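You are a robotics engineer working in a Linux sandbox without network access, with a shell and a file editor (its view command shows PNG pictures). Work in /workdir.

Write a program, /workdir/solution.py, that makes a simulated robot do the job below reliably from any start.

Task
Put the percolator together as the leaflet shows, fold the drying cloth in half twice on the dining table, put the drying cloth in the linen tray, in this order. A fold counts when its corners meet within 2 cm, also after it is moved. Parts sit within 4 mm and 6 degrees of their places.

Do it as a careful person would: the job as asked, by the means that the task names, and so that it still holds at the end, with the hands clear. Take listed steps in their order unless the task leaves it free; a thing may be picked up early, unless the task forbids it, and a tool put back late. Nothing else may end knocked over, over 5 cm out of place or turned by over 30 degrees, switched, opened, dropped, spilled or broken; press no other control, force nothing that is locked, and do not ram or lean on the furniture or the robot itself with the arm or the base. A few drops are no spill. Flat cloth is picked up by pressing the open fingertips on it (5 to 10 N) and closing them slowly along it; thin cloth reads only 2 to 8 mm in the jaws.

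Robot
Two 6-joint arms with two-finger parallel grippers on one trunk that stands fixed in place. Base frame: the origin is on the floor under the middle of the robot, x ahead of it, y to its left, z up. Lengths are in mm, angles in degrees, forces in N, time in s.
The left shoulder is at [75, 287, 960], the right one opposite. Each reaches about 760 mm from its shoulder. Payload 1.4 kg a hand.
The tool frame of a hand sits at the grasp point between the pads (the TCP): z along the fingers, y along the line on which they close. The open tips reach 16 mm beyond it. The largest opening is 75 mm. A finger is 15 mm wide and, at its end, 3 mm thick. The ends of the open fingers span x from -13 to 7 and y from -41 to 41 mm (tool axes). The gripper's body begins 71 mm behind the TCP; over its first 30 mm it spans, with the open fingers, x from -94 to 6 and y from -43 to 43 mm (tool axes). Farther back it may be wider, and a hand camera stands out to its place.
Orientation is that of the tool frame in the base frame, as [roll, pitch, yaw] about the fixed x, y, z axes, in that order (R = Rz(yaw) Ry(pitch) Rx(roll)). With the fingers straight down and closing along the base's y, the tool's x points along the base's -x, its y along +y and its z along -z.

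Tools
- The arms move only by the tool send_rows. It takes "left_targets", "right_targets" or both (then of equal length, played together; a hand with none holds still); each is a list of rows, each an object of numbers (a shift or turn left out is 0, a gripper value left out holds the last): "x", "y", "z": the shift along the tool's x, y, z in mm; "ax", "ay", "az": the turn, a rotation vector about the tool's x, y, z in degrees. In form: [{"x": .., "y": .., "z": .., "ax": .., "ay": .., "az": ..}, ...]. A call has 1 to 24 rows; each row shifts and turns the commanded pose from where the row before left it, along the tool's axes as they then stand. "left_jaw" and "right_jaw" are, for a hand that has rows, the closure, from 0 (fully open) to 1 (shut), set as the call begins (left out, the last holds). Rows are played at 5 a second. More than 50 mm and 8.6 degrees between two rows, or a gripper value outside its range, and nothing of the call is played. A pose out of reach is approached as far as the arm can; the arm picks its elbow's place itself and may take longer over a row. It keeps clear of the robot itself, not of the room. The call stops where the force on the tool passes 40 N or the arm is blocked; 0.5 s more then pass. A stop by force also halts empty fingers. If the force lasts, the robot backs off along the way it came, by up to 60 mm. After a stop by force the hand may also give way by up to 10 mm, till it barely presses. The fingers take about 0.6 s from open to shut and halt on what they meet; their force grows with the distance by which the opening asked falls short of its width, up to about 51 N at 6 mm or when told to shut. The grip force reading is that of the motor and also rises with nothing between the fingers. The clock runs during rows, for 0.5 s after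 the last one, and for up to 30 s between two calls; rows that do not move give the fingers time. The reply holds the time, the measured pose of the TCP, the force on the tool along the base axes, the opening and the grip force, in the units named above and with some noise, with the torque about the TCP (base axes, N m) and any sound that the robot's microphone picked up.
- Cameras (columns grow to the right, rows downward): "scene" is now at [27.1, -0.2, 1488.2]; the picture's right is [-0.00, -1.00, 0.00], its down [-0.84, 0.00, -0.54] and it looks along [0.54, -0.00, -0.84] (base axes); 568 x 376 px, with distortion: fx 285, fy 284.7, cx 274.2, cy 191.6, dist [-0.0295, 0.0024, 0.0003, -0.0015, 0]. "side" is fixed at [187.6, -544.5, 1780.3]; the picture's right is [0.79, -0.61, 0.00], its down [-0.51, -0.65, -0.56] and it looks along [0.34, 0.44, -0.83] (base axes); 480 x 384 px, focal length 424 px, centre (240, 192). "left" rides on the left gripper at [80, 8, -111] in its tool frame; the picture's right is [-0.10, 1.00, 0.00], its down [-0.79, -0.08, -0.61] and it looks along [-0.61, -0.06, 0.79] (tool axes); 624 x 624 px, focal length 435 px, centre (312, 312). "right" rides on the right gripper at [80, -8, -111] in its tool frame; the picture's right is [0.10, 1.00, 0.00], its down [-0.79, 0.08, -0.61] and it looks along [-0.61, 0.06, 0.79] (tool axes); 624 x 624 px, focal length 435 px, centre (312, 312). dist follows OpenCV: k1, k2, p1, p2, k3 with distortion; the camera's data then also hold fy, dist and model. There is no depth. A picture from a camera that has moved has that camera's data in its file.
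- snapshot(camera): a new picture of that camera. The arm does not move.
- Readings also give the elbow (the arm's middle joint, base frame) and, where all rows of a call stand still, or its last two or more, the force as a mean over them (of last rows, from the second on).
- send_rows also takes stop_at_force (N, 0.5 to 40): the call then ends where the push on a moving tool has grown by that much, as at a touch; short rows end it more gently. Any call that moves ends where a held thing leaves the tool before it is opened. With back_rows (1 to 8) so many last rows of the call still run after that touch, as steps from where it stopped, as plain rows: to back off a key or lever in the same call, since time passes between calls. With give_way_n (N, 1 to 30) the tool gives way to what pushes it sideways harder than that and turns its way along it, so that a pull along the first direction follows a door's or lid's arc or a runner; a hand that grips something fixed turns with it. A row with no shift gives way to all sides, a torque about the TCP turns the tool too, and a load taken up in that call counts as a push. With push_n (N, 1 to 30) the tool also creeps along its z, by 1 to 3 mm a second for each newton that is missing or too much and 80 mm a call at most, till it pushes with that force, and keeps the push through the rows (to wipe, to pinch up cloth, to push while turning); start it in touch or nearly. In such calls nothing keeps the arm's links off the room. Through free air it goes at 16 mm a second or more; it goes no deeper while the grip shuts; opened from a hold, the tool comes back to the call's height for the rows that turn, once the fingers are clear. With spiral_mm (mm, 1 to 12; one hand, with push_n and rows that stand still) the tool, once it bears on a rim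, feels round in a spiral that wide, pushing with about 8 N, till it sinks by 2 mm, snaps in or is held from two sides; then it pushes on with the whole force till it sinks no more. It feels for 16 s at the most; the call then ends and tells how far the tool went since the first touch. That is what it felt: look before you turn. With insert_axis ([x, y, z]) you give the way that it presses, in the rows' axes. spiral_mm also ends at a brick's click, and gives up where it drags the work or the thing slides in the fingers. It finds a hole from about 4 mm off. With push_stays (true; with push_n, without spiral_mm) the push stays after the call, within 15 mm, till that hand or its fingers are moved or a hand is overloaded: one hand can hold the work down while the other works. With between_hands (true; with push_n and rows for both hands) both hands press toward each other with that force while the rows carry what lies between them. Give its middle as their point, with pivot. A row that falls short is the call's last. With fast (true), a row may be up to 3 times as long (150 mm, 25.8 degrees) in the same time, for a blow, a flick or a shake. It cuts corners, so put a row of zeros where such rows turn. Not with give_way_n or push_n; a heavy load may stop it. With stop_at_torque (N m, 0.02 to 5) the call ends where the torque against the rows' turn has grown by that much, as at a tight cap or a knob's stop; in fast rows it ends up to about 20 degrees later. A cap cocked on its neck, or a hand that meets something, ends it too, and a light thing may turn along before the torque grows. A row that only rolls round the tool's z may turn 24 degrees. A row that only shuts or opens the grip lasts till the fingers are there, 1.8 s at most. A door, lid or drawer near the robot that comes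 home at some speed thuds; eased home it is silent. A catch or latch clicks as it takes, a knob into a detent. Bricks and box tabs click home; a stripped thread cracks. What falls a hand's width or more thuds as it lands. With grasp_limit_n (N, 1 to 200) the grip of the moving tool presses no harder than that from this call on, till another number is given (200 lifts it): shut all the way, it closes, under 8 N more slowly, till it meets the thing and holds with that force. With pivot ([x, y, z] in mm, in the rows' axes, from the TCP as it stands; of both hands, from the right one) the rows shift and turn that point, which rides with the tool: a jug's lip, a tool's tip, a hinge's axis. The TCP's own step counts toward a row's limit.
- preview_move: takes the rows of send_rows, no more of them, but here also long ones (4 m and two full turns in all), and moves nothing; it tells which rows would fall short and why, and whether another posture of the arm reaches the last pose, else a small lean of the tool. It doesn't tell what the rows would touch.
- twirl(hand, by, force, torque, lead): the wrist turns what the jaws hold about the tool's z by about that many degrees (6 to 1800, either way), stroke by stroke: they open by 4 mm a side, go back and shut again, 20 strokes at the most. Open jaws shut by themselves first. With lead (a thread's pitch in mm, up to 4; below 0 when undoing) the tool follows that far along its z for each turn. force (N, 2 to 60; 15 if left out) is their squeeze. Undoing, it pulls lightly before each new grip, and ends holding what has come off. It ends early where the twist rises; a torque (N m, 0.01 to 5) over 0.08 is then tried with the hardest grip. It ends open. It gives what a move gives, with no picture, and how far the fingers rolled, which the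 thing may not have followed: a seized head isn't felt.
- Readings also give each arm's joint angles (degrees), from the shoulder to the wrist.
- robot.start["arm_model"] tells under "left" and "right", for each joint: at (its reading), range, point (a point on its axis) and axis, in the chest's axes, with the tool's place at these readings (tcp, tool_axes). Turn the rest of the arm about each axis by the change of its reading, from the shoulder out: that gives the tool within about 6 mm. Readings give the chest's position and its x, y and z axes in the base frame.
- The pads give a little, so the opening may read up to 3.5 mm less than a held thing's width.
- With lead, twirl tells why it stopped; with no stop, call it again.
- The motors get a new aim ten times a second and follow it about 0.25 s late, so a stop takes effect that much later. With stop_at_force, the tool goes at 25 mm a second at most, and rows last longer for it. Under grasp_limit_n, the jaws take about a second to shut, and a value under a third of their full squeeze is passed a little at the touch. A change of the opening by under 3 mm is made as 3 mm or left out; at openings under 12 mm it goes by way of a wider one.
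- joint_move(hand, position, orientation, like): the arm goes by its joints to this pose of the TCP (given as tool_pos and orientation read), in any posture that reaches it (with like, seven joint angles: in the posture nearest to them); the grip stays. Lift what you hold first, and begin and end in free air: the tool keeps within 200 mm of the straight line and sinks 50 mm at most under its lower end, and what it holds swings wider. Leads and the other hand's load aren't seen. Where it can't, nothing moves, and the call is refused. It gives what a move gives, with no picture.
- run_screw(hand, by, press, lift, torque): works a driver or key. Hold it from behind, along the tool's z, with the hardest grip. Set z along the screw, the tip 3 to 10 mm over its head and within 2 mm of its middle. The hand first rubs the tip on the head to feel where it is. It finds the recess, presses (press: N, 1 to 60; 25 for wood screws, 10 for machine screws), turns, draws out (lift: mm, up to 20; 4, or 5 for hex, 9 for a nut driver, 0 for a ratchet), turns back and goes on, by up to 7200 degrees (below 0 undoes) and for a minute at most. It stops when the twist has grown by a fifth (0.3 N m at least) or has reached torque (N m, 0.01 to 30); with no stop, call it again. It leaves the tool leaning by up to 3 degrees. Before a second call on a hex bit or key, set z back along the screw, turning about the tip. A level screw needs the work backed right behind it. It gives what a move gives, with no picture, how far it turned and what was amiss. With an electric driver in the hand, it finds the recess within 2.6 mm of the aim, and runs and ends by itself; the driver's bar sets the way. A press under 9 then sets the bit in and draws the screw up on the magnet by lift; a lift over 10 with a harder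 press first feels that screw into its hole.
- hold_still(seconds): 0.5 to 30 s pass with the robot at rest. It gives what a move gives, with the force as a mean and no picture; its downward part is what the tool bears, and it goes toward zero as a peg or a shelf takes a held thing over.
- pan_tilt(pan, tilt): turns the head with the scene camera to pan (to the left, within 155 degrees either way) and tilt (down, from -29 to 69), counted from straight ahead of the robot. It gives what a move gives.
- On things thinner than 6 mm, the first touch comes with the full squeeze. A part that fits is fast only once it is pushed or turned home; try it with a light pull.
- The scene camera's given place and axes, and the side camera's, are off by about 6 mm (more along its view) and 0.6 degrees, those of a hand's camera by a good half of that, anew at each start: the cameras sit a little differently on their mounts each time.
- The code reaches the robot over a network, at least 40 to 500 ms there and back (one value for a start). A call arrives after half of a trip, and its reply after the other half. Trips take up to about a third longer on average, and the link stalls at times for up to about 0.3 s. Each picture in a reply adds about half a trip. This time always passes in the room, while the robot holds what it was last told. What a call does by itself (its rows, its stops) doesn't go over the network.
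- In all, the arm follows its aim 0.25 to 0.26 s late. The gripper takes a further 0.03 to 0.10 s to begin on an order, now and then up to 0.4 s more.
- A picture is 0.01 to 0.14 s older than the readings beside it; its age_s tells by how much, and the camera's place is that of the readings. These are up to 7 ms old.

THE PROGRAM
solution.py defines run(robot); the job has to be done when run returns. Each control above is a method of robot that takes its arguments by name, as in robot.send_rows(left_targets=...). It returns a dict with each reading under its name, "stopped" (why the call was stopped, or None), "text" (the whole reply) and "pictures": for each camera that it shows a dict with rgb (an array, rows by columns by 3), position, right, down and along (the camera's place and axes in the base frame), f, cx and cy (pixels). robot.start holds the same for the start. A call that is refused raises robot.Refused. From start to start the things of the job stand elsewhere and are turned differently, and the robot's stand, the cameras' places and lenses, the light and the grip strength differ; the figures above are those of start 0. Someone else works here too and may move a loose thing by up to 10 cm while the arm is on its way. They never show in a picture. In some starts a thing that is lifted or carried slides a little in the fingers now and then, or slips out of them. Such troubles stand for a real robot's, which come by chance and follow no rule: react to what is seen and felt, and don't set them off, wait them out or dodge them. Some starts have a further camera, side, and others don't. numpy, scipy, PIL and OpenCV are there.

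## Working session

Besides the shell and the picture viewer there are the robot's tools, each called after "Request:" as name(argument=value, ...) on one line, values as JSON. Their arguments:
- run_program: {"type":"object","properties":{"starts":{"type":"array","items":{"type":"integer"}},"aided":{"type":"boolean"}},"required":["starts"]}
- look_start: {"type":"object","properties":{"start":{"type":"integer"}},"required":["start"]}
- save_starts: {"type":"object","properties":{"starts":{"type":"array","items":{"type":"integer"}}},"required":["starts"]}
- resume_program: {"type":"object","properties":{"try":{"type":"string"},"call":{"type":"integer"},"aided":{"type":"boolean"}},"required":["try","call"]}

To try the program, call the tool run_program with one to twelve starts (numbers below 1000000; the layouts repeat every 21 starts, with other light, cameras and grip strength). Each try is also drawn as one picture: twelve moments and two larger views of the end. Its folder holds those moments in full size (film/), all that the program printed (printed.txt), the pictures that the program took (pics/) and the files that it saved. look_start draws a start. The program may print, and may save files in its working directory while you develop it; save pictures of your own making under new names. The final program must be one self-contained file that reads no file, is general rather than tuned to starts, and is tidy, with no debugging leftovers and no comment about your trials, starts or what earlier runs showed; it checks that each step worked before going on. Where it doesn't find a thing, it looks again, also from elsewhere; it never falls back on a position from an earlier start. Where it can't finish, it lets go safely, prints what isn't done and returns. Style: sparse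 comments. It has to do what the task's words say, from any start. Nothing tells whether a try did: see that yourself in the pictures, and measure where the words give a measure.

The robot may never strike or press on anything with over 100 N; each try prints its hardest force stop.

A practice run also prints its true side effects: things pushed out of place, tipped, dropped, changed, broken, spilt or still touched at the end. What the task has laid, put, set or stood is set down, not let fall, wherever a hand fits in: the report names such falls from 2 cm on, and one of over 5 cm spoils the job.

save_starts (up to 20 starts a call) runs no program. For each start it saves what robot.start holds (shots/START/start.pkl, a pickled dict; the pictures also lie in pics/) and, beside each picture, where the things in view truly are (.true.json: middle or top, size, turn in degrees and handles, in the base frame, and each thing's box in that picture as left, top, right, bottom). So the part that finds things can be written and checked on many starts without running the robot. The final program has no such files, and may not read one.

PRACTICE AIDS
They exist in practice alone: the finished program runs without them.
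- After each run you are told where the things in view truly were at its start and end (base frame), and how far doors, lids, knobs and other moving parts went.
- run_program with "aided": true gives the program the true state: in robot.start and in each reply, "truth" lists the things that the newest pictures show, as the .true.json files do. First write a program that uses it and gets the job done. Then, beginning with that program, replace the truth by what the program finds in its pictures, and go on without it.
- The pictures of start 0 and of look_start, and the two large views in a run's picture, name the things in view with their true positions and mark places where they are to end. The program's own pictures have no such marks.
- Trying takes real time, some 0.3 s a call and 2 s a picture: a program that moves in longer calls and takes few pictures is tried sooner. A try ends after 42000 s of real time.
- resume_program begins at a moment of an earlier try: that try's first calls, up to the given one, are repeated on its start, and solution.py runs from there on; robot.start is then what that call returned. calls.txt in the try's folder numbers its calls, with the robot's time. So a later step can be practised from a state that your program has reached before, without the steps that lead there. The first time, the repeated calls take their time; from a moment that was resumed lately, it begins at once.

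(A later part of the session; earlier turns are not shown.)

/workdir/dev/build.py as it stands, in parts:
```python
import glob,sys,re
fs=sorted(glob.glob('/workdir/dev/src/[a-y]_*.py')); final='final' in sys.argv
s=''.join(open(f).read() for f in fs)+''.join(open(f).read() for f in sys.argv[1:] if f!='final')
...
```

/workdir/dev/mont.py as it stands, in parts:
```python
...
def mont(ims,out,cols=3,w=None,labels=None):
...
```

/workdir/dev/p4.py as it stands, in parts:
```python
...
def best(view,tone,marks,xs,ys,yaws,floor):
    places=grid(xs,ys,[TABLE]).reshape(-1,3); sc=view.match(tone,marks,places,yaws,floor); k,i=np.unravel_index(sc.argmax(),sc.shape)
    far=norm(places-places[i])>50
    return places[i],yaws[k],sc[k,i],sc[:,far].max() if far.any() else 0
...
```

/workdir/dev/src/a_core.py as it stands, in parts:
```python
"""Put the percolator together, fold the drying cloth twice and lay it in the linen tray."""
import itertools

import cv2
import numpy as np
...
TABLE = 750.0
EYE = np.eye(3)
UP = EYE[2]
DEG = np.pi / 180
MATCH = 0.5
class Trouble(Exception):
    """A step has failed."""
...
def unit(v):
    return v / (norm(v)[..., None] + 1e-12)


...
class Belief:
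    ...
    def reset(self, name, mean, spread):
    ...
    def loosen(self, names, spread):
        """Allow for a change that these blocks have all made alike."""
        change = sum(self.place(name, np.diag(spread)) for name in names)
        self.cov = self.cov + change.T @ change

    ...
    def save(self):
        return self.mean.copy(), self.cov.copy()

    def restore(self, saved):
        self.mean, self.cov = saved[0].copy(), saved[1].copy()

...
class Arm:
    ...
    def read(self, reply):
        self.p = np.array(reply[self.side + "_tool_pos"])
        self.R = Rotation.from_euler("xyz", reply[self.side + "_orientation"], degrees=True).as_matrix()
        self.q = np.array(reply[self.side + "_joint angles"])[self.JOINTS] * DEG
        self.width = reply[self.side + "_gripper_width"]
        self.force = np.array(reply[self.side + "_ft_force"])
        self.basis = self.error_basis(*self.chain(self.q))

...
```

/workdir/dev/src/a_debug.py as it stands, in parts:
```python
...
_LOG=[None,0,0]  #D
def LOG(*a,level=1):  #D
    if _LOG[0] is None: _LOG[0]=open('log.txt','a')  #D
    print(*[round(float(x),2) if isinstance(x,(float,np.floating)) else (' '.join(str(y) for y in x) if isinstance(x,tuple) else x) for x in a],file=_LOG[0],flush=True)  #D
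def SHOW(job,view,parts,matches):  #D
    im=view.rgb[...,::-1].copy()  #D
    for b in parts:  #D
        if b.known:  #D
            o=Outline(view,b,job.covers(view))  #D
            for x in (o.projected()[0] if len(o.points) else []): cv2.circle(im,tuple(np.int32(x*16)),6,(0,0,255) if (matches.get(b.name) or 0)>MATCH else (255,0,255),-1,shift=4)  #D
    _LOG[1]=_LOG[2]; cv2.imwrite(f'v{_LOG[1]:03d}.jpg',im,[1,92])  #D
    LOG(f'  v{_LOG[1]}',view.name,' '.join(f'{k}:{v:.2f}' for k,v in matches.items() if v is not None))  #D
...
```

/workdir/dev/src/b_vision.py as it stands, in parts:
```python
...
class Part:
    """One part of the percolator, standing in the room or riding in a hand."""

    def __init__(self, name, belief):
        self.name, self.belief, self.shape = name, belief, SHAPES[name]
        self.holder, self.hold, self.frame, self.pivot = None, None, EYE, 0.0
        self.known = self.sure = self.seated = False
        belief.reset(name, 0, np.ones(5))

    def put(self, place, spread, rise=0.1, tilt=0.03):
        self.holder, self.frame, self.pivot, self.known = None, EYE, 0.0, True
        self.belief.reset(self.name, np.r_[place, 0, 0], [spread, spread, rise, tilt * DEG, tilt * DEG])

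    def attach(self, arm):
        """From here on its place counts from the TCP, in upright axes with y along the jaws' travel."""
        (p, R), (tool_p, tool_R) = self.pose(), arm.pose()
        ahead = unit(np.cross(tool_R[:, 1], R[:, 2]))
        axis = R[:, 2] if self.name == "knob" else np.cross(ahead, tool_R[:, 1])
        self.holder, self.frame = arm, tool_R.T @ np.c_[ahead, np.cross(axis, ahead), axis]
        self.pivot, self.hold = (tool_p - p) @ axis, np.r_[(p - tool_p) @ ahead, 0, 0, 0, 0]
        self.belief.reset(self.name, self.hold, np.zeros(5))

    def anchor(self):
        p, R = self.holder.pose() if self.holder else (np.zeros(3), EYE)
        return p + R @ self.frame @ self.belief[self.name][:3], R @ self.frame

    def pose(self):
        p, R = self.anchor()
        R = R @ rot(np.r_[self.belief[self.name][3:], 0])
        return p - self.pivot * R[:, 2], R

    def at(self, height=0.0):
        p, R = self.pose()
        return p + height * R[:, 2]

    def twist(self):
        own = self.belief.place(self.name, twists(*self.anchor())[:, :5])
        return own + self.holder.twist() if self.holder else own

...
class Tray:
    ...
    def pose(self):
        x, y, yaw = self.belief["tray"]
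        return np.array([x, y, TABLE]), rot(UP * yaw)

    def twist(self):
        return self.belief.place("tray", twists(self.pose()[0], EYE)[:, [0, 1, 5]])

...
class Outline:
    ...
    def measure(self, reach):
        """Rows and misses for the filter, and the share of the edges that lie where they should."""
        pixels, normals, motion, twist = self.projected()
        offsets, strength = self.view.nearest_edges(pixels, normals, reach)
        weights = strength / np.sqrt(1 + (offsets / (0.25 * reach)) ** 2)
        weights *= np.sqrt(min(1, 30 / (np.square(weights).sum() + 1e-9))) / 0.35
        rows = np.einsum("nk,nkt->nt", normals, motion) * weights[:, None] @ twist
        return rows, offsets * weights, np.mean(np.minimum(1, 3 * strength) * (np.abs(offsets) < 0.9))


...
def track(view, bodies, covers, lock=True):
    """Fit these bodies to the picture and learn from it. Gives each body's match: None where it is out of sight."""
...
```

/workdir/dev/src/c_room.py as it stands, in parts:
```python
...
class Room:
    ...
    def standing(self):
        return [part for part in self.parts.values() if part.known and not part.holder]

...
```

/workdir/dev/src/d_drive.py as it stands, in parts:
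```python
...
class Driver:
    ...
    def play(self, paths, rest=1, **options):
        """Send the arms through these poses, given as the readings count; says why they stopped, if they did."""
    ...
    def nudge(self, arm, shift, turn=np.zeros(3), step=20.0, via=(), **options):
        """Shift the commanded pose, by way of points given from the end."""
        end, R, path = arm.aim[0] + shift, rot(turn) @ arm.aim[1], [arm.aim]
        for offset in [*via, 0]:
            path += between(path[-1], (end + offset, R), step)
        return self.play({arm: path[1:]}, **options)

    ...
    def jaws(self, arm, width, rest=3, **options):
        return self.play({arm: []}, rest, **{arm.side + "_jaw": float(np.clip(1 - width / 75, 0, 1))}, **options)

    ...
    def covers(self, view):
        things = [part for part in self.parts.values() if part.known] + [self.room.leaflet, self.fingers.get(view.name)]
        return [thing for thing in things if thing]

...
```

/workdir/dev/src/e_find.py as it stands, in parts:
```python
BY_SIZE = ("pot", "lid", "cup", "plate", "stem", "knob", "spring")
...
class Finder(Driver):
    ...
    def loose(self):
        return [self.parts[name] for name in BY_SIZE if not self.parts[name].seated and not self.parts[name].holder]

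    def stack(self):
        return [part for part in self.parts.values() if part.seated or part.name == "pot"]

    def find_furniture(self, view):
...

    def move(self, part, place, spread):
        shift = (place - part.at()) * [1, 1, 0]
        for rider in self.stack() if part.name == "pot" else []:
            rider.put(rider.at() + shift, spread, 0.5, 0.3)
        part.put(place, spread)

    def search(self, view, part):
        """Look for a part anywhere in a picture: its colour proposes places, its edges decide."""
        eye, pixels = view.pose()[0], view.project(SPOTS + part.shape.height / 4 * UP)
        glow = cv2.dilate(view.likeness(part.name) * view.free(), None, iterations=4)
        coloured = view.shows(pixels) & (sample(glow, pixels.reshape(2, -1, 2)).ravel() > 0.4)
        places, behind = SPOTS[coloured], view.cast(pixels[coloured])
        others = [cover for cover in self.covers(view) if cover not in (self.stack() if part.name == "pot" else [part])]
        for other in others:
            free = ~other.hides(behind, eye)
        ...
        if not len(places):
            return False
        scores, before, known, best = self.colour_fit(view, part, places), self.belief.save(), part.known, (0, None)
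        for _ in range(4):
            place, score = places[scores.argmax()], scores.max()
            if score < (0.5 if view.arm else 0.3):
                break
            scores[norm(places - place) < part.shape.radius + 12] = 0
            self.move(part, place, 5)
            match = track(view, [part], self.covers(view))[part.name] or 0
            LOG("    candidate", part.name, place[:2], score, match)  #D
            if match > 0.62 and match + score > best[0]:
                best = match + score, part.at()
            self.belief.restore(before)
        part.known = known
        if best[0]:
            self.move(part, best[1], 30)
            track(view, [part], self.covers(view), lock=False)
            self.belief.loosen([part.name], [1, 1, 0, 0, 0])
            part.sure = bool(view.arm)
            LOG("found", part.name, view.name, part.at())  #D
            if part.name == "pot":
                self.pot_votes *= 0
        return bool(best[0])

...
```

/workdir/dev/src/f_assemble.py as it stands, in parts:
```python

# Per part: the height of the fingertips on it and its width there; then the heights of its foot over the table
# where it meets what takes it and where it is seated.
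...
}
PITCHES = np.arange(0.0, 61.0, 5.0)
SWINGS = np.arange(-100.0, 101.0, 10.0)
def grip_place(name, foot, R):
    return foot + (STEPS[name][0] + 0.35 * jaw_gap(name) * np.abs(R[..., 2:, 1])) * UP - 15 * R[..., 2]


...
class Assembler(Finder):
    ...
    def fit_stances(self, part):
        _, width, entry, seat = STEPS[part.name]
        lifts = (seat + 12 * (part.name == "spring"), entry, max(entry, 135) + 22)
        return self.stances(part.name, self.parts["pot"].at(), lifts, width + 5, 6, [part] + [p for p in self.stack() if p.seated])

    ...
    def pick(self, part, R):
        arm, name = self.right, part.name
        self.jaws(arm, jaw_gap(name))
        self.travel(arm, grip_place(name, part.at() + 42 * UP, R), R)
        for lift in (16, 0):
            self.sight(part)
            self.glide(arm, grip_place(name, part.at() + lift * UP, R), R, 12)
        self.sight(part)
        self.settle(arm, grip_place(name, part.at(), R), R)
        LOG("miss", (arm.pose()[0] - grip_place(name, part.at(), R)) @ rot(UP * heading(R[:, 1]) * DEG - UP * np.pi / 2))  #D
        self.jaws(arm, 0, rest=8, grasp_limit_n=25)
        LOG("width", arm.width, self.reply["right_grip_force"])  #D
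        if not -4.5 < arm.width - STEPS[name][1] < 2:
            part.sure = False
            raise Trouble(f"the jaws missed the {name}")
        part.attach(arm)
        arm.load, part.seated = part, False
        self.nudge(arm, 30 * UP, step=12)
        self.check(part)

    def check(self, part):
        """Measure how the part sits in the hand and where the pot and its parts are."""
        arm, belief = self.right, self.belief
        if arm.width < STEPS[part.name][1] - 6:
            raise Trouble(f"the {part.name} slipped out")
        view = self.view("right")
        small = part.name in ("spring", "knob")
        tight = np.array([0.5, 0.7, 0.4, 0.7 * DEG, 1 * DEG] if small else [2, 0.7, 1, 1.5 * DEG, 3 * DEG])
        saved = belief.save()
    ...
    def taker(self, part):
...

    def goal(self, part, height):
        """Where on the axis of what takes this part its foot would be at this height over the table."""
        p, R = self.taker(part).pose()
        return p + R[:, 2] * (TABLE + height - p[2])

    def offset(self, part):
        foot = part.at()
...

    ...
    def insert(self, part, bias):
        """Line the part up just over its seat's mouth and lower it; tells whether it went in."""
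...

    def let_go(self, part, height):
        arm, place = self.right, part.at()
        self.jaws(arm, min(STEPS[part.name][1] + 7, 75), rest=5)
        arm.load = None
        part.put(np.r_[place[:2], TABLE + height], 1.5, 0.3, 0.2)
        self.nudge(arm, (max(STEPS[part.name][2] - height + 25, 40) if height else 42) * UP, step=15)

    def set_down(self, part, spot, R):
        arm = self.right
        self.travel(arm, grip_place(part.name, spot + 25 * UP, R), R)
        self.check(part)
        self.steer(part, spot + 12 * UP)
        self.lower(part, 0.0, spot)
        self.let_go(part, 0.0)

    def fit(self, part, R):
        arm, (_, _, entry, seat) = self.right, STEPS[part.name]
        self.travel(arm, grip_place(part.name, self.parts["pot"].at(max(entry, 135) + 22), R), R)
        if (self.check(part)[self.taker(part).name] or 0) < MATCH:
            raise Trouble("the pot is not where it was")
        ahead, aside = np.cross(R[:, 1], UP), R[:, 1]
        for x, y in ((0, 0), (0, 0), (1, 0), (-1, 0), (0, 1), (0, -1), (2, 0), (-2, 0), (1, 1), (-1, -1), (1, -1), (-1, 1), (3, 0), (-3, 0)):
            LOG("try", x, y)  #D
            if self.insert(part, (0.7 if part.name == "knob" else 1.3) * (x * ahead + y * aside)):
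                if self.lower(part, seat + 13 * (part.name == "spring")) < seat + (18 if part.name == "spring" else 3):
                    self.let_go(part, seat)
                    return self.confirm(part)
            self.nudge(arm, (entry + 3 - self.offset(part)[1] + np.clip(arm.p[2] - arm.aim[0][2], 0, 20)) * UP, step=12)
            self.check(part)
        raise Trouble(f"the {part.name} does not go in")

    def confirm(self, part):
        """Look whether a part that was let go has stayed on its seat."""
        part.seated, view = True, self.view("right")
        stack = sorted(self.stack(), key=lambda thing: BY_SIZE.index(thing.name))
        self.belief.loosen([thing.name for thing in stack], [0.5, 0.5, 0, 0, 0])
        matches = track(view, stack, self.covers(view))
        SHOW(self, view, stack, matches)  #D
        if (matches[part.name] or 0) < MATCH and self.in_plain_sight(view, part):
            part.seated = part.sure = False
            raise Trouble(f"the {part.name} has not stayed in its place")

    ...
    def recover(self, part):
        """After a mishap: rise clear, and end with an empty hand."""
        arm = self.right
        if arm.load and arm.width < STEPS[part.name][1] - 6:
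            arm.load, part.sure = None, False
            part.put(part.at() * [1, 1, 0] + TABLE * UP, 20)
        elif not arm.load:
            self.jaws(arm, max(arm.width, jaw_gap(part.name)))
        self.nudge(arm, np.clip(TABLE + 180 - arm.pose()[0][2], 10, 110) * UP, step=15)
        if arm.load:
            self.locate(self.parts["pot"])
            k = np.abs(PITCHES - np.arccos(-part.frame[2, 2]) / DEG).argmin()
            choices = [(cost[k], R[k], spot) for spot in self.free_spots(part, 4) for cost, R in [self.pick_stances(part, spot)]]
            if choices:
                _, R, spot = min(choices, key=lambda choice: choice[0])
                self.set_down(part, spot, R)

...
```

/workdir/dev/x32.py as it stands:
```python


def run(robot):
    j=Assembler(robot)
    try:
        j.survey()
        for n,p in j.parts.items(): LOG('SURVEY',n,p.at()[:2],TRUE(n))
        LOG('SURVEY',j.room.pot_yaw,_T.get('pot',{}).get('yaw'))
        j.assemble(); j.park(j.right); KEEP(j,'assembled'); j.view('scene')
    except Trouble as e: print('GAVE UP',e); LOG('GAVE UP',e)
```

```bash
cd /workdir; grep -n "" runs/090_start7/log.txt | grep -vE "^[0-9]+:   t |route" | sed -n '/KEEP stem/,/SEATED spring/p' | cut -c1-150 | cut -d: -f2- | head -120
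```

```text
KEEP stem call 19
plan 25.0 0.0 3.75
  v22 right pot:0.95 lid:0.85 stem:0.94 spring:0.86
  v24 right pot:0.99 lid:0.87 stem:0.93 spring:0.88
  v26 right pot:0.98 lid:0.90 stem:0.96 spring:0.92
miss [ 0.19 -0.19 -0.03]
width 9.1 31.5
  v30 right pot:0.96 stem:0.95
   off [ -92.38 -135.64] 27.44 tilt [ 0.41 -0.23] F -0.8 hand [ 6.11 -0.19  0.83] [ 0.21 -0.15]
  v32 right pot:0.97 stem:0.87
   off [-0.02  0.06] 158.4 tilt [-0.22 -0.25] F -0.2 hand [ 5.85 -0.18  0.93] [ 0.21 -0.32]
try 0 0
  v34 right pot:0.91 stem:0.86
   off [-1.67  1.94] 117.46 tilt [ 0.1  -0.28] F 0.2 hand [ 5.23 -0.2   1.35] [ 0.19 -0.53]
  v36 right pot:0.96 stem:0.88
   off [0.3  0.59] 118.98 tilt [ 0.13 -0.22] F -0.2 hand [ 5.93 -0.17  0.98] [ 0.2  -0.21]
  v38 right pot:0.97 stem:0.92
   off [-0.04  0.21] 107.4 tilt [ 0.05 -0.18] F -0.8 hand [ 5.36 -0.2   1.31] [ 0.2  -0.44]
  v40 right pot:0.95 stem:0.84
   off [ 0.76 -0.26] 82.51 tilt [ 0.08 -0.19] F 0.1 hand [ 5.78 -0.22  0.97] [ 0.25 -0.37]
  v42 right pot:0.94 stem:0.75
   off [-0.35 -0.4 ] 58.7 tilt [-0.36 -0.36] F -0.1 hand [ 5.27 -0.36  1.15] [ 0.36 -0.67]
  v44 right pot:0.96 stem:0.63
   off [ 0.51 -0.37] 36.0 tilt [-0.3 -0.2] F 0.2 hand [ 5.77 -0.15  0.94] [ 0.2  -0.32]
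  v46 right pot:0.96 stem:0.94
   off [-6.71 -1.53] 13.21 tilt [-0.17 -0.33] F -0.2 hand [-0.54 -0.67  3.56] [ 0.34 -0.12]
  v48 right pot:0.96 stem:0.92
   off [-6.74 -1.65] 6.73 tilt [1.5  0.05] F 2.3 hand [-0.79 -0.69  3.58] [0.24 1.39]
  v50 right pot:0.97 stem:0.88
   off [-7.93 -1.64] 7.25 tilt [3.6  0.47] F 4.3 hand [-0.14 -0.61  3.19] [0.12 2.93]
  v52 right pot:0.97 stem:0.88
   off [-7.04 -1.47] 7.58 tilt [3.13 0.37] F 7.2 hand [-0.53 -0.65  3.45] [0.16 2.59]
  v54 right pot:0.98 stem:0.87
   off [2.57 0.65] 107.41 tilt [2.11 0.2 ] F 0.0 hand [ 5.3 -0.2  1.5] [0.18 0.65]
try 0 0
  v56 right pot:0.97 stem:0.86
   off [6.41 3.86] 122.93 tilt [-0.77 -0.26] F 0.2 hand [ 5.87 -0.15  1.1 ] [0.18 0.84]
  v58 right pot:0.93 stem:0.85
   off [0.9  0.77] 117.83 tilt [-0.   -0.05] F -1.0 hand [ 5.89 -0.17  1.09] [0.21 0.85]
  v60 right pot:0.97 stem:0.88
   off [-0.64 -0.72] 118.23 tilt [-0.24 -0.07] F -0.1 hand [ 5.6  -0.19  1.19] [0.23 0.65]
  v62 right pot:0.96 stem:0.87
   off [ 0.59 -0.51] 119.59 tilt [-0.33 -0.07] F 0.2 hand [ 5.83 -0.15  1.13] [0.21 0.81]
  v64 right pot:0.94 stem:0.84
   off [-0.02 -0.45] 116.91 tilt [-0.27 -0.13] F -0.2 hand [ 5.77 -0.21  1.15] [0.27 0.78]
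  v66 right pot:0.95 stem:0.94
   off [-0.23 -0.62] 107.88 tilt [-0.31 -0.08] F -0.6 hand [ 5.43 -0.2   1.39] [0.23 0.65]
  v68 right pot:0.94 stem:0.83
   off [ 0.58 -0.41] 83.86 tilt [-0.47 -0.13] F -0.4 hand [ 5.71 -0.25  1.08] [0.3  0.65]
  v70 right pot:0.95 stem:0.79
   off [ 1.16 -0.07] 61.39 tilt [-1.13 -0.31] F 0.5 hand [ 5.01 -0.31  1.35] [0.34 0.25]
  v72 right pot:0.96 stem:0.63
   off [-0.24 -0.27] 37.17 tilt [-0.92 -0.21] F 0.1 hand [ 5.43 -0.23  1.16] [0.26 0.54]
  v74 right pot:0.96 stem:0.91
   off [-11.37  -2.07] 12.62 tilt [ 0.84 -0.  ] F -0.8 hand [-0.92 -0.68  3.65] [0.28 2.2 ]
  v76 right pot:0.96 stem:0.68
   off [20.52  5.94] 3.72 tilt [-6.02 -2.14] F 2.6 hand [10.59  0.23 -0.32] [ 1.53 -5.34]
  v79 right pot:0.98 stem:0.66
SEATED stem [9.11 2.18 4.1 ] [4.0, 1.0, 4.0] tilt 0
KEEP spring call 79
plan 15.0 4.8 1.25
  v82 right pot:0.85 lid:0.91 spring:0.86
  v84 right pot:0.84 lid:0.78 spring:0.84
  v86 right pot:0.88 lid:0.78 spring:0.85
miss [-0.67  0.56 -1.22]
width 16.6 25.5
  v93 right pot:0.83 spring:0.74
   off [ -5.71 -90.66] 25.7 tilt [ -2.55 -11.16] F 0.4 hand [ 5.95  0.47 -0.12] [-0.7  -2.38]
  v95 right pot:0.92 stem:0.37 spring:0.82
   off [-9.23 -1.33] 157.12 tilt [ 1.46 -0.08] F -0.8 hand [ 6.63 -0.1  -0.12] [0.31 1.52]
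TROUBLE the pot is not where it was
  v98 right pot:0.93 lid:0.89
  v100 right pot:1.00 spring:0.75
   off [-103.83 -142.05] 27.69 tilt [-1.58  0.31] F -0.2 hand [ 6.21  0.16 -0.13] [ 0.23 -1.58]
  v103 right pot:0.95 spring:0.73
   off [-105.5  -139.99] -0.87 tilt [-2.44 -0.04] F 2.1 hand [ 4.93 -0.13  0.28] [ 0.65 -3.69]
KEEP spring call 105
plan 15.0 0.0 1.25
  v108 right pot:0.96 lid:0.93 spring:0.78
  v110 right pot:0.99 spring:0.82
  v112 right pot:0.97 cup:0.95 spring:0.82
miss [ 0.68  0.41 -0.35]
width 16.6 26.4
  v119 right pot:0.96 spring:0.77
   off [-107.53 -139.61] 27.0 tilt [ 0.15 -0.01] F -0.7 hand [ 3.63  0.14 -0.44] [-0.04 -0.38]
  v121 right pot:0.91 stem:0.51 spring:0.85
   off [-8.8  -2.16] 157.31 tilt [-0.69 -0.35] F -0.2 hand [ 3.29 -0.07  0.06] [ 0.16 -0.52]
try 0 0
  v123 right pot:0.93 stem:0.51 spring:0.67
   off [0.6  1.17] 141.22 tilt [ 0.13 -0.02] F -0.4 hand [ 3.95 -0.04 -0.57] [-0.08  0.45]
  v125 right pot:0.92 stem:0.56 spring:0.76
   off [-1.04  0.73] 136.34 tilt [1.38 0.76] F -1.2 hand [ 4.04 -0.08 -0.73] [-0.62  1.48]
  v127 right pot:0.93 stem:0.58 spring:0.76
   off [ 0.15 -0.34] 134.85 tilt [0.17 0.15] F 0.2 hand [ 4.14 -0.06 -0.78] [-0.38  1.2 ]
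  v129 right pot:0.91 stem:0.59 spring:0.72
   off [ 0.17 -0.15] 134.19 tilt [ 0.18 -0.45] F 4.3 hand [ 4.05 -0.08 -0.7 ] [0.19 1.43]
  v131 right pot:0.92 stem:0.59 spring:0.73
   off [-1.13 -0.58] 134.1 tilt [0.26 0.19] F -0.5 hand [ 4.19 -0.07 -0.8 ] [-0.4   1.25]
try 0 0
  v133 right pot:0.93 stem:0.53 spring:0.77
   off [ 1.58 -0.06] 147.42 tilt [-1.34 -0.71] F 0.5 hand [ 3.22 -0.14  0.11] [0.26 0.13]
  v135 right pot:0.93 stem:0.27 spring:0.71
   off [0.26 0.35] 137.53 tilt [ 0.71 -0.09] F -0.1 hand [ 4.24 -0.06 -0.8 ] [0.2  0.85]
  v137 right pot:0.92 stem:0.61 spring:0.76
   off [0.77 0.31] 134.12 tilt [0.1 0.6] F 4.2 hand [ 4.04 -0.05 -0.59] [-0.58  1.02]
  v139 right pot:0.93 stem:0.57 spring:0.67
   off [-0.02  0.43] 137.98 tilt [ 0.37 -0.23] F -0.4 hand [ 3.82 -0.06 -0.33] [0.29 0.38]
try 1 0
  v141 right pot:0.93 stem:0.54 spring:0.71
   off [1.77 0.74] 142.89 tilt [ 0.72 -0.04] F 1.0 hand [ 3.91 -0.06 -0.46] [0.18 0.93]
  v143 right pot:0.92 stem:0.57 spring:0.77
   off [0.5  0.56] 136.5 tilt [ 0.34 -0.57] F 0.6 hand [ 3.52 -0.06 -0.04] [0.64 0.2 ]
  v145 right pot:0.93 stem:0.57 spring:0.69
   off [1.86 0.36] 137.29 tilt [ 0.7  -0.34] F -0.3 hand [ 3.98 -0.01 -0.48] [0.51 0.63]
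  v147 right pot:0.93 stem:0.39 spring:0.72
   off [2.68 0.39] 134.04 tilt [ 0.8  -0.29] F 3.6 hand [ 4.06 -0.03 -0.53] [0.45 1.  ]
  v149 right pot:0.93 stem:0.44 spring:0.72
   off [ 0.03 -0.09] 137.7 tilt [ 1.05 -0.46] F 0.5 hand [ 3.88 -0.06 -0.34] [0.67 0.6 ]
try -1 0
  v151 right pot:0.93 stem:0.58 spring:0.69
```

```bash
cd /workdir; cat > vv.py <<'E'
import sys,cv2,numpy as np,glob
sys.path.insert(0,'dev'); from mont import mont
# vv.py run cols size x y half calls...
d=glob.glob('runs/'+sys.argv[1])[0]; cols,size,x,y,h=map(int,sys.argv[2:7]); ims=[]
for k in sys.argv[7:]:
    im=cv2.imread(f'{d}/v{int(k):03d}.jpg'); im=im[max(0,y-h):y+h,max(0,x-h):x+h]
    ims.append(np.uint8(255*(im[::-1,::-1]/255)**.75) if im.shape[0]==im.shape[1] else im)
mont(ims,'pics/m.png',cols,size,sys.argv[7:])
E
python3 vv.py 090_start7 3 440 312 230 170 42 44 46 76 79 95
```

```text
(no output)
```

View /workdir/pics/m.png

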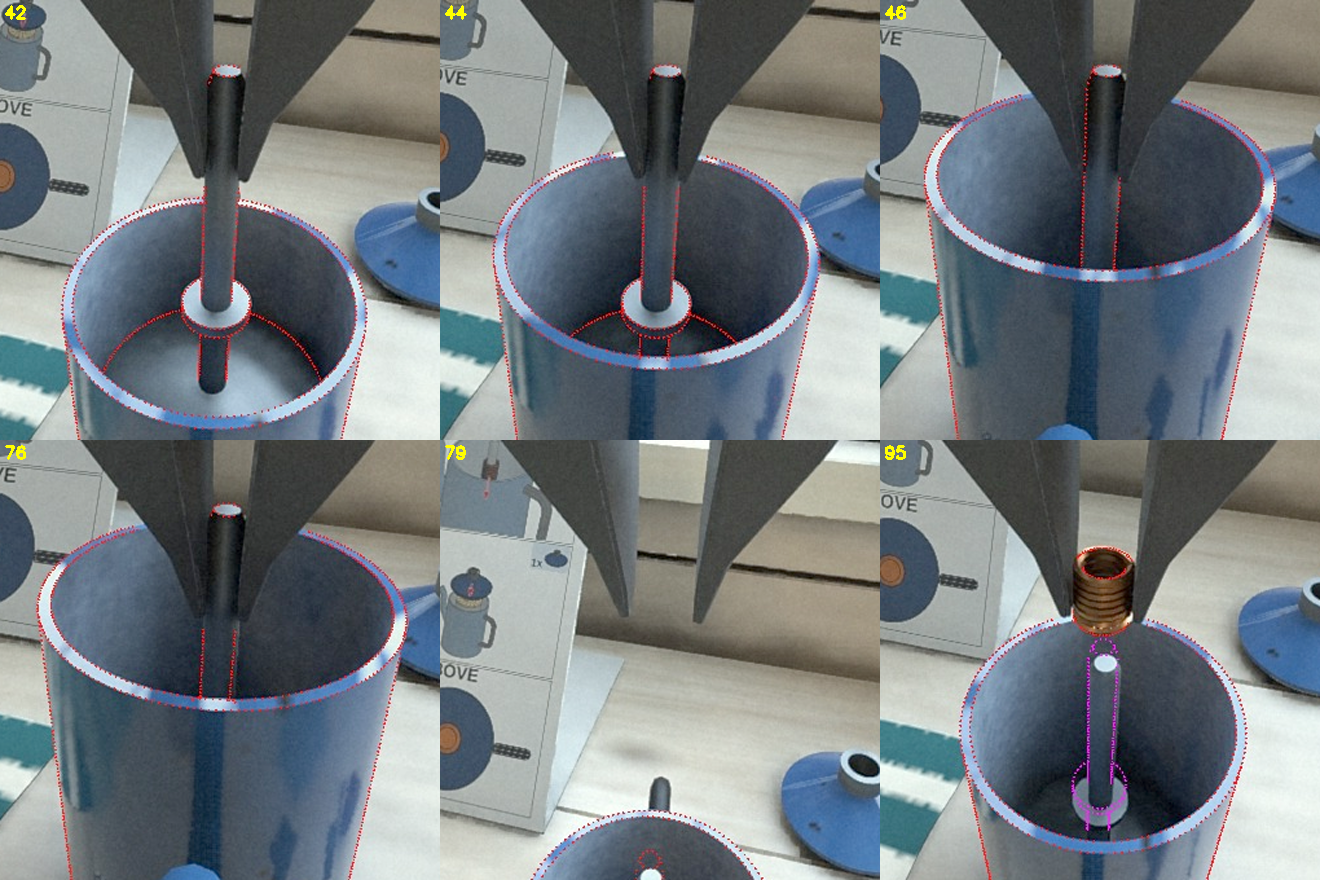

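```bash
cd /workdir; cat > dev/ed.py <<'E'
def sub(p,a,b):
    p='/workdir/dev/src/'+p if '/' not in p else p
    s=open(p).read(); assert s.count(a)==1,(p,a,s.count(a)); open(p,'w').write(s.replace(a,b))
def cut(p,a,z,b):
    """replace from the start of a up to (not including) z"""
    p='/workdir/dev/src/'+p if '/' not in p else p
    s=open(p).read(); assert s.count(a)==1,(p,a,s.count(a)); i=s.index(a); k=s.index(z,i+1) if z else len(s); open(p,'w').write(s[:i]+b+s[k:])
E
python3 - <<'E'
import sys; sys.path.insert(0,'dev'); from ed import *
b='b_vision.py'
sub(b,'''    """One part of the percolator, standing in the room or riding in a hand."""
''','''    """One part of the percolator: standing on the table, riding in a hand or seated on another part."""
''')
sub(b,'''        self.holder, self.hold, self.frame, self.pivot = None, None, EYE, 0.0
        self.known = self.sure = self.seated = False
''','''        self.carrier, self.hold, self.frame, self.pivot = None, None, EYE, 0.0
        self.known = self.sure = False
''')
cut(b,'''    def put(self, place, spread, rise=0.1''','''    def attach(''','''    @property
    def seated(self):
        return isinstance(self.carrier, Part)

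    def put(self, place, spread, carrier=None):
        """Its place counts in the room, or from the foot of the part that carries it."""
        self.carrier, self.frame, self.pivot, self.known = carrier, EYE, 0.0, True
        self.belief.reset(self.name, np.r_[place, 0, 0], [spread, spread, 0.1] + [(0.25 if carrier else 0.03) * DEG] * 2)

''')
sub(b,'self.holder, self.frame = arm,','self.carrier, self.frame = arm,')
sub(b,'p, R = self.holder.pose() if self.holder else','p, R = self.carrier.pose() if self.carrier else')
sub(b,'own + self.holder.twist() if self.holder else own','own + self.carrier.twist() if self.carrier else own')
sub(b,'''        rows = np.einsum("nk,nkt->nt", normals, motion) * weights[:, None] @ twist
        return rows, offsets * weights, np.mean(np.minimum(1, 3 * strength) * (np.abs(offsets) < 0.9))
''','''        moves = np.einsum("nk,nkt->nt", normals, motion) * weights[:, None]
        table = np.c_[moves @ twist, offsets * weights]
        # A body may look a little thicker or thinner than it is, which must not be taken for depth.
        swell = 0.2 * (moves[:, :3] * (unit(self.points * [1, 1, 0]) @ self.body.pose()[1].T)).sum(1)
        table -= (1 - 1 / np.sqrt(1 + swell @ swell)) * np.outer(unit(swell), unit(swell) @ table)
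        return table[:, :-1], table[:, -1], np.mean(np.minimum(1, 3 * strength) * (np.abs(offsets) < 0.9))
''')
sub('c_room.py','if part.known and not part.holder]','if part.known and not isinstance(part.carrier, Arm)]')
e='e_find.py'
sub(e,'if not self.parts[name].seated and not self.parts[name].holder]','if not self.parts[name].carrier]')
sub(e,'''        return [part for part in self.parts.values() if part.seated or part.name == "pot"]
''','''        return [self.parts[name] for name in BY_SIZE if self.parts[name].seated or name == "pot"]
''')
cut(e,'    def move(self, part, place, spread):','    def search(','')
sub(e,'self.move(part, place, 5)','part.put(place, 5)')
sub(e,'self.move(part, best[1], 30)','part.put(best[1] * [1, 1, 0] + TABLE * UP, 30)')
f='f_assemble.py'
cut(f,'# Per part: the height','PITCHES =','''# Per part: the height of the fingertips on it and its width there; the heights of its foot over the table where it
# meets what takes it and where it is seated; what takes it, and its play there.
Step = namedtuple("Step", "grip width entry seat taker play")
STEPS = {
    "stem": Step(106.0, 9.6, 115.0, 4.0, "pot", 1.7),
    "spring": Step(6.0, 17.2, 135.0, 55.0, "stem", 0.7),
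    "cup": Step(27.0, 58.0, 135.0, 75.0, "stem", 0.35),
    "plate": Step(5.5, 22.0, 135.0, 115.0, "stem", 0.35),
    "lid": Step(35.0, 29.0, 115.0, 108.0, "pot", 1.2),
    "knob": Step(10.5, 29.7, 153.6, 145.4, "lid", 0.5),
}
''')
sub('a_core.py','import itertools\n','import itertools\nfrom collections import namedtuple\n')
s=open('dev/src/'+f).read()
for a,c in (('[0]','.grip'),('[1]','.width'),('[2]','.entry')):
    s=s.replace('STEPS[name]'+a,'STEPS[name]'+c).replace('STEPS[part.name]'+a,'STEPS[part.name]'+c)
s=s.replace('_, width, entry, seat = STEPS[part.name]','_, width, entry, seat, _, _ = STEPS[part.name]').replace('arm, (_, _, entry, seat) = self.right, STEPS[part.name]','arm, entry, seat = self.right, STEPS[part.name].entry, STEPS[part.name].seat')
open('dev/src/'+f,'w').write(s)
sub(f,'''        arm.load, part.seated = part, False
        self.nudge(arm, 30 * UP, step=12)
        self.check(part)
''','''        arm.load = part
        self.nudge(arm, 30 * UP, step=12)
        self.check(part, first=True)
''')
cut(f,'    def check(self, part):','    def goal(','''    def check(self, part, first=False):
        """Measure how the part sits in the hand; tells whether the pot is where it was."""
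        arm, belief = self.right, self.belief
        if arm.width < STEPS[part.name].width - 6:
            raise Trouble(f"the {part.name} slipped out")
        view, saved = self.view("right"), belief.save()
        tilts = np.array([0.7, 1] if part.name in ("spring", "knob") else [1.5, 3]) * DEG
        for slid, spread in enumerate(([1 if first else 0.5, 0.7, 0.8, *tilts], [1.5, 1, 5, *(3 * tilts)])):
            belief.reset(part.name, part.hold, spread)
            match, hold = track(view, [part], self.covers(view))[part.name], belief[part.name].copy()
            belief.restore(saved)
            belief.reset(part.name, hold, np.zeros(5))
            if match is None or match > 0.6:
                break
        if (first or slid) and (match or 0) > MATCH:
            if slid: LOG("SLID", part.hold, hold)  #D
            part.hold = hold
        matches = self.follow_stack(view)
        SHOW(self, view, self.stack() + [part], dict(matches, **{part.name: match}))  #D
        LOG("   off", *self.offset(part), "tilt", part.pose()[1][:2, 2] / DEG, "F", arm.force[2], "hand", hold[:3], hold[3:] / DEG)  #D
        return (matches["pot"] or 0) > MATCH

    def follow_stack(self, view):
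        """Fit the pot and the parts in it, which may have shifted within their play."""
        for spread in (0.3, 4.0):
            self.belief.loosen(["pot"], [spread, spread, 0, 0, 0])
            for part in (part for part in self.stack() if part.seated):
                step, shift = STEPS[part.name], 0.7 * self.belief[part.name][:2]
                part.put(np.r_[shift, step.seat - (STEPS[step.taker].seat if step.taker in STEPS else 0)], step.play, part.carrier)
            matches = track(view, self.stack(), self.covers(view))
            if matches["pot"] is None or matches["pot"] > MATCH:
                break
        return matches

''')
sub(f,'p, R = self.taker(part).pose()','p, R = self.parts[STEPS[part.name].taker].pose()')
cut(f,'    def let_go(self','    def set_down(','''    def let_go(self, part, rise):
        self.jaws(self.right, min(STEPS[part.name].width + 7, 75), rest=5)
        self.right.load = None
        part.put(part.at() * [1, 1, 0] + TABLE * UP, 1.5)
        self.nudge(self.right, rise * UP, step=15)

''')
sub(f,'self.let_go(part, 0.0)','self.let_go(part, 42)')
sub(f,'self.let_go(part, seat)','self.let_go(part, max(entry - seat + 25, 40))')
sub(f,'if (self.check(part)[self.taker(part).name] or 0) < MATCH:','if not self.check(part):')
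cut(f,'        part.seated, view = True','        SHOW(self, view, stack, matches)','''        part.put(np.zeros(3), 1, self.parts[STEPS[part.name].taker])
        view = self.view("right")
        matches = self.follow_stack(view)
''')
sub(f,'SHOW(self, view, stack, matches)','SHOW(self, view, self.stack(), matches)')
sub(f,'''            part.seated = part.sure = False
''','''            part.put(part.at() * [1, 1, 0] + TABLE * UP, 20)
            part.known = part.sure = False
''')
sub('a_debug.py','def LOG(','def LOG(')
E
python3 dev/build.py dev/x32.py; grep -n "in_plain_sight" -A9 dev/src/e_find.py | tail -10
```

```text
1415 lines
145:    def in_plain_sight(self, view, part):
146-        points = part.shape.marks()[0][:48] + part.at()
147-        seen = view.shows(view.project(points))
148-        for cover in self.covers(view):
149-            if cover is not part:
150-                seen[seen] = ~cover.hides(points[seen], view.pose()[0])
151-        return seen.mean() > 0.7
152-
153-    def lookout(self, arm, target, swing=0.0, height=185.0):
154-        """A picture from where this hand's camera has a clear view of the target."""
```

Request:
run_program(starts=[8,7,11,12,14,5], aided=true)

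```text
start 8: the program ran to its end; ended at 549 s after 397 calls; force stops 0; side effects: none; picture: runs/091_start8/film.png
truly, at the start (base frame, mm): coffee pot middle [490.0, -292.0, 807.0], turned 0.0 degrees; pump stem middle [509.0, -425.0, 815.0], turned -64.0 degrees; copper spring middle [624.0, -312.0, 760.0], turned 56.0 degrees; coffee filter cup middle [337.0, -428.0, 770.0], turned -3.0 degrees; spreader plate middle [353.0, -271.0, 757.0], turned -86.0 degrees; coffee pot lid middle [744.0, -415.0, 773.0], turned -176.0 degrees; amber knob middle [342.0, -354.0, 765.0], turned -100.0 degrees; drying cloth middle [452.0, -20.0, 751.0], its own corners [[303.0, -224.0, 751.0], [584.0, -227.0, 751.0], [595.0, 175.0, 751.0], [313.0, 179.0, 751.0]], 100% lying open; dining table top [571.0, -20.0, 750.0], turned -90.0 degrees; linen tray top [471.0, 368.0, 757.0], turned -84.0 degrees
truly, at the end (base frame, mm): coffee pot middle [491.0, -292.0, 807.0], turned 0.0 degrees; pump stem middle [495.0, -293.0, 819.0], turned -47.0 degrees; copper spring middle [496.0, -294.0, 815.0], turned 105.0 degrees; coffee filter cup middle [495.0, -294.0, 845.0], turned 23.0 degrees; spreader plate middle [495.0, -293.0, 872.0], turned 179.0 degrees; coffee pot lid middle [493.0, -292.0, 881.0], turned -165.0 degrees; amber knob middle [493.0, -292.0, 910.0], turned -77.0 degrees; drying cloth middle [452.0, -20.0, 751.0], its own corners [[303.0, -224.0, 751.0], [584.0, -227.0, 751.0], [595.0, 175.0, 751.0], [313.0, 179.0, 751.0]], 100% lying open; dining table top [571.0, -20.0, 750.0], turned -90.0 degrees; linen tray top [471.0, 368.0, 757.0], turned -84.0 degrees; leaflet middle [756.0, -60.0, 883.0], turned -91.0 degrees; linen tray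 middle [471.0, 368.0, 765.0], turned -84.0 degrees
GAVE UP the knob is not in its place

start 7: the program ran to its end; ended at 420 s after 265 calls; force stops 0; side effects: none; picture: runs/091_start7/film.png
truly, at the start (base frame, mm): coffee pot middle [507.0, -241.0, 807.0], turned 8.0 degrees; pump stem middle [419.0, -374.0, 815.0], turned -141.0 degrees; copper spring middle [511.0, -331.0, 760.0], turned -95.0 degrees; coffee filter cup middle [290.0, -418.0, 770.0], turned 31.0 degrees; spreader plate middle [337.0, -225.0, 757.0], turned -59.0 degrees; coffee pot lid middle [678.0, -346.0, 773.0], turned -96.0 degrees; amber knob middle [310.0, -342.0, 765.0], turned -154.0 degrees; drying cloth middle [425.0, 41.0, 751.0], its own corners [[276.0, -164.0, 751.0], [558.0, -166.0, 751.0], [567.0, 237.0, 751.0], [285.0, 239.0, 751.0]], 100% lying open; dining table top [521.0, 30.0, 750.0], turned -90.0 degrees; linen tray top [513.0, 429.0, 757.0], turned -82.0 degrees
truly, at the end (base frame, mm): coffee pot middle [507.0, -241.0, 807.0], turned 8.0 degrees; pump stem middle [510.0, -240.0, 819.0], turned -121.0 degrees; copper spring middle [510.0, -240.0, 815.0], turned -84.0 degrees; coffee filter cup middle [511.0, -240.0, 845.0], turned 66.0 degrees; spreader plate middle [511.0, -240.0, 872.0], turned -89.0 degrees; coffee pot lid middle [509.0, -241.0, 881.0], turned -82.0 degrees; amber knob middle [509.0, -241.0, 910.0], turned -135.0 degrees; drying cloth middle [425.0, 41.0, 751.0], its own corners [[276.0, -164.0, 751.0], [558.0, -166.0, 751.0], [567.0, 237.0, 751.0], [285.0, 239.0, 751.0]], 100% lying open; dining table top [521.0, 30.0, 750.0], turned -90.0 degrees; linen tray top [513.0, 429.0, 757.0], turned -82.0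 degrees; linen tray middle [513.0, 429.0, 765.0], turned -82.0 degrees

start 11: the program ran to its end; ended at 525 s after 306 calls; force stops 0; side effects: none; picture: runs/091_start11/film.png
truly, at the start (base frame, mm): coffee pot middle [409.0, -320.0, 807.0], turned 5.0 degrees; pump stem middle [387.0, -435.0, 815.0], turned -87.0 degrees; copper spring middle [530.0, -322.0, 760.0], turned -108.0 degrees; coffee filter cup middle [260.0, -467.0, 770.0], turned -25.0 degrees; spreader plate middle [255.0, -256.0, 757.0], turned -78.0 degrees; coffee pot lid middle [578.0, -406.0, 773.0], turned -170.0 degrees; amber knob middle [251.0, -361.0, 765.0], turned -64.0 degrees; drying cloth middle [401.0, -11.0, 751.0], its own corners [[270.0, -227.0, 751.0], [551.0, -206.0, 751.0], [525.0, 196.0, 751.0], [245.0, 174.0, 751.0]], 100% lying open; dining table top [471.0, -20.0, 750.0], turned -90.0 degrees; linen tray top [441.0, 362.0, 757.0], turned -91.0 degrees; linen tray middle [441.0, 362.0, 765.0], turned -91.0 degrees
truly, at the end (base frame, mm): coffee pot middle [409.0, -320.0, 807.0], turned 5.0 degrees; pump stem middle [410.0, -319.0, 819.0], turned -72.0 degrees; copper spring middle [410.0, -318.0, 815.0], turned -106.0 degrees; coffee filter cup middle [410.0, -319.0, 845.0], turned 21.0 degrees; spreader plate middle [410.0, -319.0, 872.0], turned -132.0 degrees; coffee pot lid middle [410.0, -319.0, 881.0], turned -161.0 degrees; amber knob middle [410.0, -319.0, 910.0], turned 1.0 degrees; drying cloth middle [401.0, -11.0, 751.0], its own corners [[270.0, -227.0, 751.0], [551.0, -206.0, 751.0], [525.0, 196.0, 751.0], [245.0, 174.0, 751.0]], 100% lying open; dining table top [471.0, -20.0, 750.0], turned -90.0 degrees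; linen tray top [441.0, 362.0, 757.0], turned -91.0 degrees; leaflet middle [654.0, -23.0, 883.0], turned -91.0 degrees; linen tray middle [441.0, 362.0, 765.0], turned -91.0 degrees
GAVE UP the knob is not in its place

start 12: the program ran to its end; ended at 382 s after 236 calls; force stops 0; side effects: none; picture: runs/091_start12/film.png
truly, at the start (base frame, mm): coffee pot middle [463.0, -155.0, 807.0], turned 12.0 degrees; pump stem middle [478.0, -303.0, 815.0], turned -65.0 degrees; copper spring middle [589.0, -136.0, 760.0], turned 115.0 degrees; coffee filter cup middle [268.0, -305.0, 770.0], turned 46.0 degrees; spreader plate middle [301.0, -109.0, 757.0], turned -103.0 degrees; coffee pot lid middle [708.0, -190.0, 773.0], turned 161.0 degrees; amber knob middle [299.0, -194.0, 765.0], turned -120.0 degrees; drying cloth middle [414.0, 125.0, 751.0], its own corners [[275.0, -86.0, 754.0], [555.0, -76.0, 751.0], [547.0, 327.0, 751.0], [266.0, 317.0, 751.0]], 100% lying open; dining table top [521.0, 130.0, 750.0], turned -90.0 degrees; linen tray top [474.0, 523.0, 757.0], turned -96.0 degrees; leaflet middle [696.0, 147.0, 883.0], turned -85.0 degrees
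truly, at the end (base frame, mm): coffee pot middle [463.0, -155.0, 807.0], turned 12.0 degrees; pump stem middle [466.0, -157.0, 819.0], turned -43.0 degrees; copper spring middle [466.0, -157.0, 815.0], turned 100.0 degrees; coffee filter cup middle [466.0, -157.0, 845.0], turned 119.0 degrees; spreader plate middle [466.0, -157.0, 872.0], turned -123.0 degrees; coffee pot lid middle [465.0, -155.0, 881.0], turned 178.0 degrees; amber knob middle [465.0, -155.0, 910.0], turned -175.0 degrees; drying cloth middle [414.0, 125.0, 751.0], its own corners [[275.0, -86.0, 751.0], [555.0, -76.0, 751.0], [547.0, 327.0, 751.0], [266.0, 317.0, 751.0]], 100% lying open; dining table top [521.0, 130.0, 750.0], turned -90.0 degrees; linen tray top [474.0, 523.0, 757.0], turned -96.0 degrees; linen tray middle [474.0, 523.0, 765.0], turned -96.0 degrees

start 14: the program ran to its end; ended at 541 s after 319 calls; force stops 0; side effects: none; picture: runs/091_start14/film.png
truly, at the start (base frame, mm): coffee pot middle [443.0, -269.0, 807.0], turned -1.0 degrees; pump stem middle [530.0, -390.0, 815.0], turned -69.0 degrees; copper spring middle [561.0, -259.0, 760.0], turned 77.0 degrees; coffee filter cup middle [286.0, -436.0, 770.0], turned -164.0 degrees; spreader plate middle [286.0, -257.0, 757.0], turned 105.0 degrees; coffee pot lid middle [667.0, -417.0, 773.0], turned -93.0 degrees; amber knob middle [390.0, -364.0, 765.0], turned -108.0 degrees; drying cloth middle [412.0, 1.0, 751.0], its own corners [[253.0, -195.0, 751.0], [533.0, -213.0, 751.0], [564.0, 189.0, 751.0], [283.0, 206.0, 751.0]], 100% lying open; dining table top [521.0, -20.0, 750.0], turned -90.0 degrees; linen tray top [466.0, 351.0, 757.0], turned -82.0 degrees; linen tray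 middle [466.0, 351.0, 765.0], turned -82.0 degrees
truly, at the end (base frame, mm): coffee pot middle [443.0, -269.0, 807.0], turned -1.0 degrees; pump stem middle [444.0, -272.0, 819.0], turned -54.0 degrees; copper spring middle [444.0, -272.0, 815.0], turned 47.0 degrees; coffee filter cup middle [444.0, -272.0, 845.0], turned -128.0 degrees; spreader plate middle [444.0, -272.0, 872.0], turned 48.0 degrees; coffee pot lid middle [444.0, -270.0, 881.0], turned -78.0 degrees; amber knob middle [444.0, -270.0, 910.0], turned -73.0 degrees; drying cloth middle [412.0, 1.0, 751.0], its own corners [[253.0, -195.0, 751.0], [533.0, -213.0, 751.0], [564.0, 189.0, 751.0], [283.0, 206.0, 751.0]], 100% lying open; dining table top [521.0, -20.0, 750.0], turned -90.0 degrees; linen tray top [466.0, 351.0, 757.0], turned -82.0 degrees; leaflet middle [712.0, -92.0, 883.0], turned -89.0 degrees; linen tray middle [466.0, 351.0, 765.0], turned -82.0 degrees
GAVE UP the knob is not in its place

start 5: the program ran to its end; ended at 332 s after 254 calls; force stops 0; side effects: none; picture: runs/091_start5/film.png
truly, at the start (base frame, mm): coffee pot middle [438.0, -215.0, 807.0], turned -6.0 degrees; pump stem middle [495.0, -369.0, 815.0], turned -104.0 degrees; copper spring middle [374.0, -349.0, 760.0], turned -15.0 degrees; coffee filter cup middle [296.0, -333.0, 770.0], turned -115.0 degrees; spreader plate middle [278.0, -228.0, 757.0], turned -151.0 degrees; coffee pot lid middle [723.0, -226.0, 773.0], turned -28.0 degrees; amber knob middle [619.0, -134.0, 765.0], turned -70.0 degrees; drying cloth middle [411.0, 92.0, 751.0], its own corners [[243.0, -97.0, 751.0], [523.0, -127.0, 751.0], [571.0, 273.0, 751.0], [291.0, 303.0, 751.0]], 100%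 lying open; dining table top [521.0, 80.0, 750.0], turned -90.0 degrees; linen tray top [425.0, 466.0, 757.0], turned -83.0 degrees
truly, at the end (base frame, mm): coffee pot middle [440.0, -215.0, 807.0], turned -6.0 degrees; pump stem middle [442.0, -215.0, 819.0], turned -82.0 degrees; copper spring middle [443.0, -215.0, 815.0], turned 9.0 degrees; coffee filter cup middle [443.0, -215.0, 845.0], turned -95.0 degrees; spreader plate middle [443.0, -215.0, 872.0], turned 144.0 degrees; coffee pot lid middle [440.0, -215.0, 881.0], turned -24.0 degrees; amber knob middle [440.0, -216.0, 910.0], turned -54.0 degrees; drying cloth middle [411.0, 92.0, 751.0], its own corners [[243.0, -97.0, 751.0], [523.0, -127.0, 751.0], [571.0, 273.0, 751.0], [291.0, 303.0, 751.0]], 100% lying open; dining table top [521.0, 80.0, 750.0], turned -90.0 degrees; linen tray top [425.0, 466.0, 757.0], turned -83.0 degrees; linen tray middle [425.0, 466.0, 765.0], turned -83.0 degrees
```

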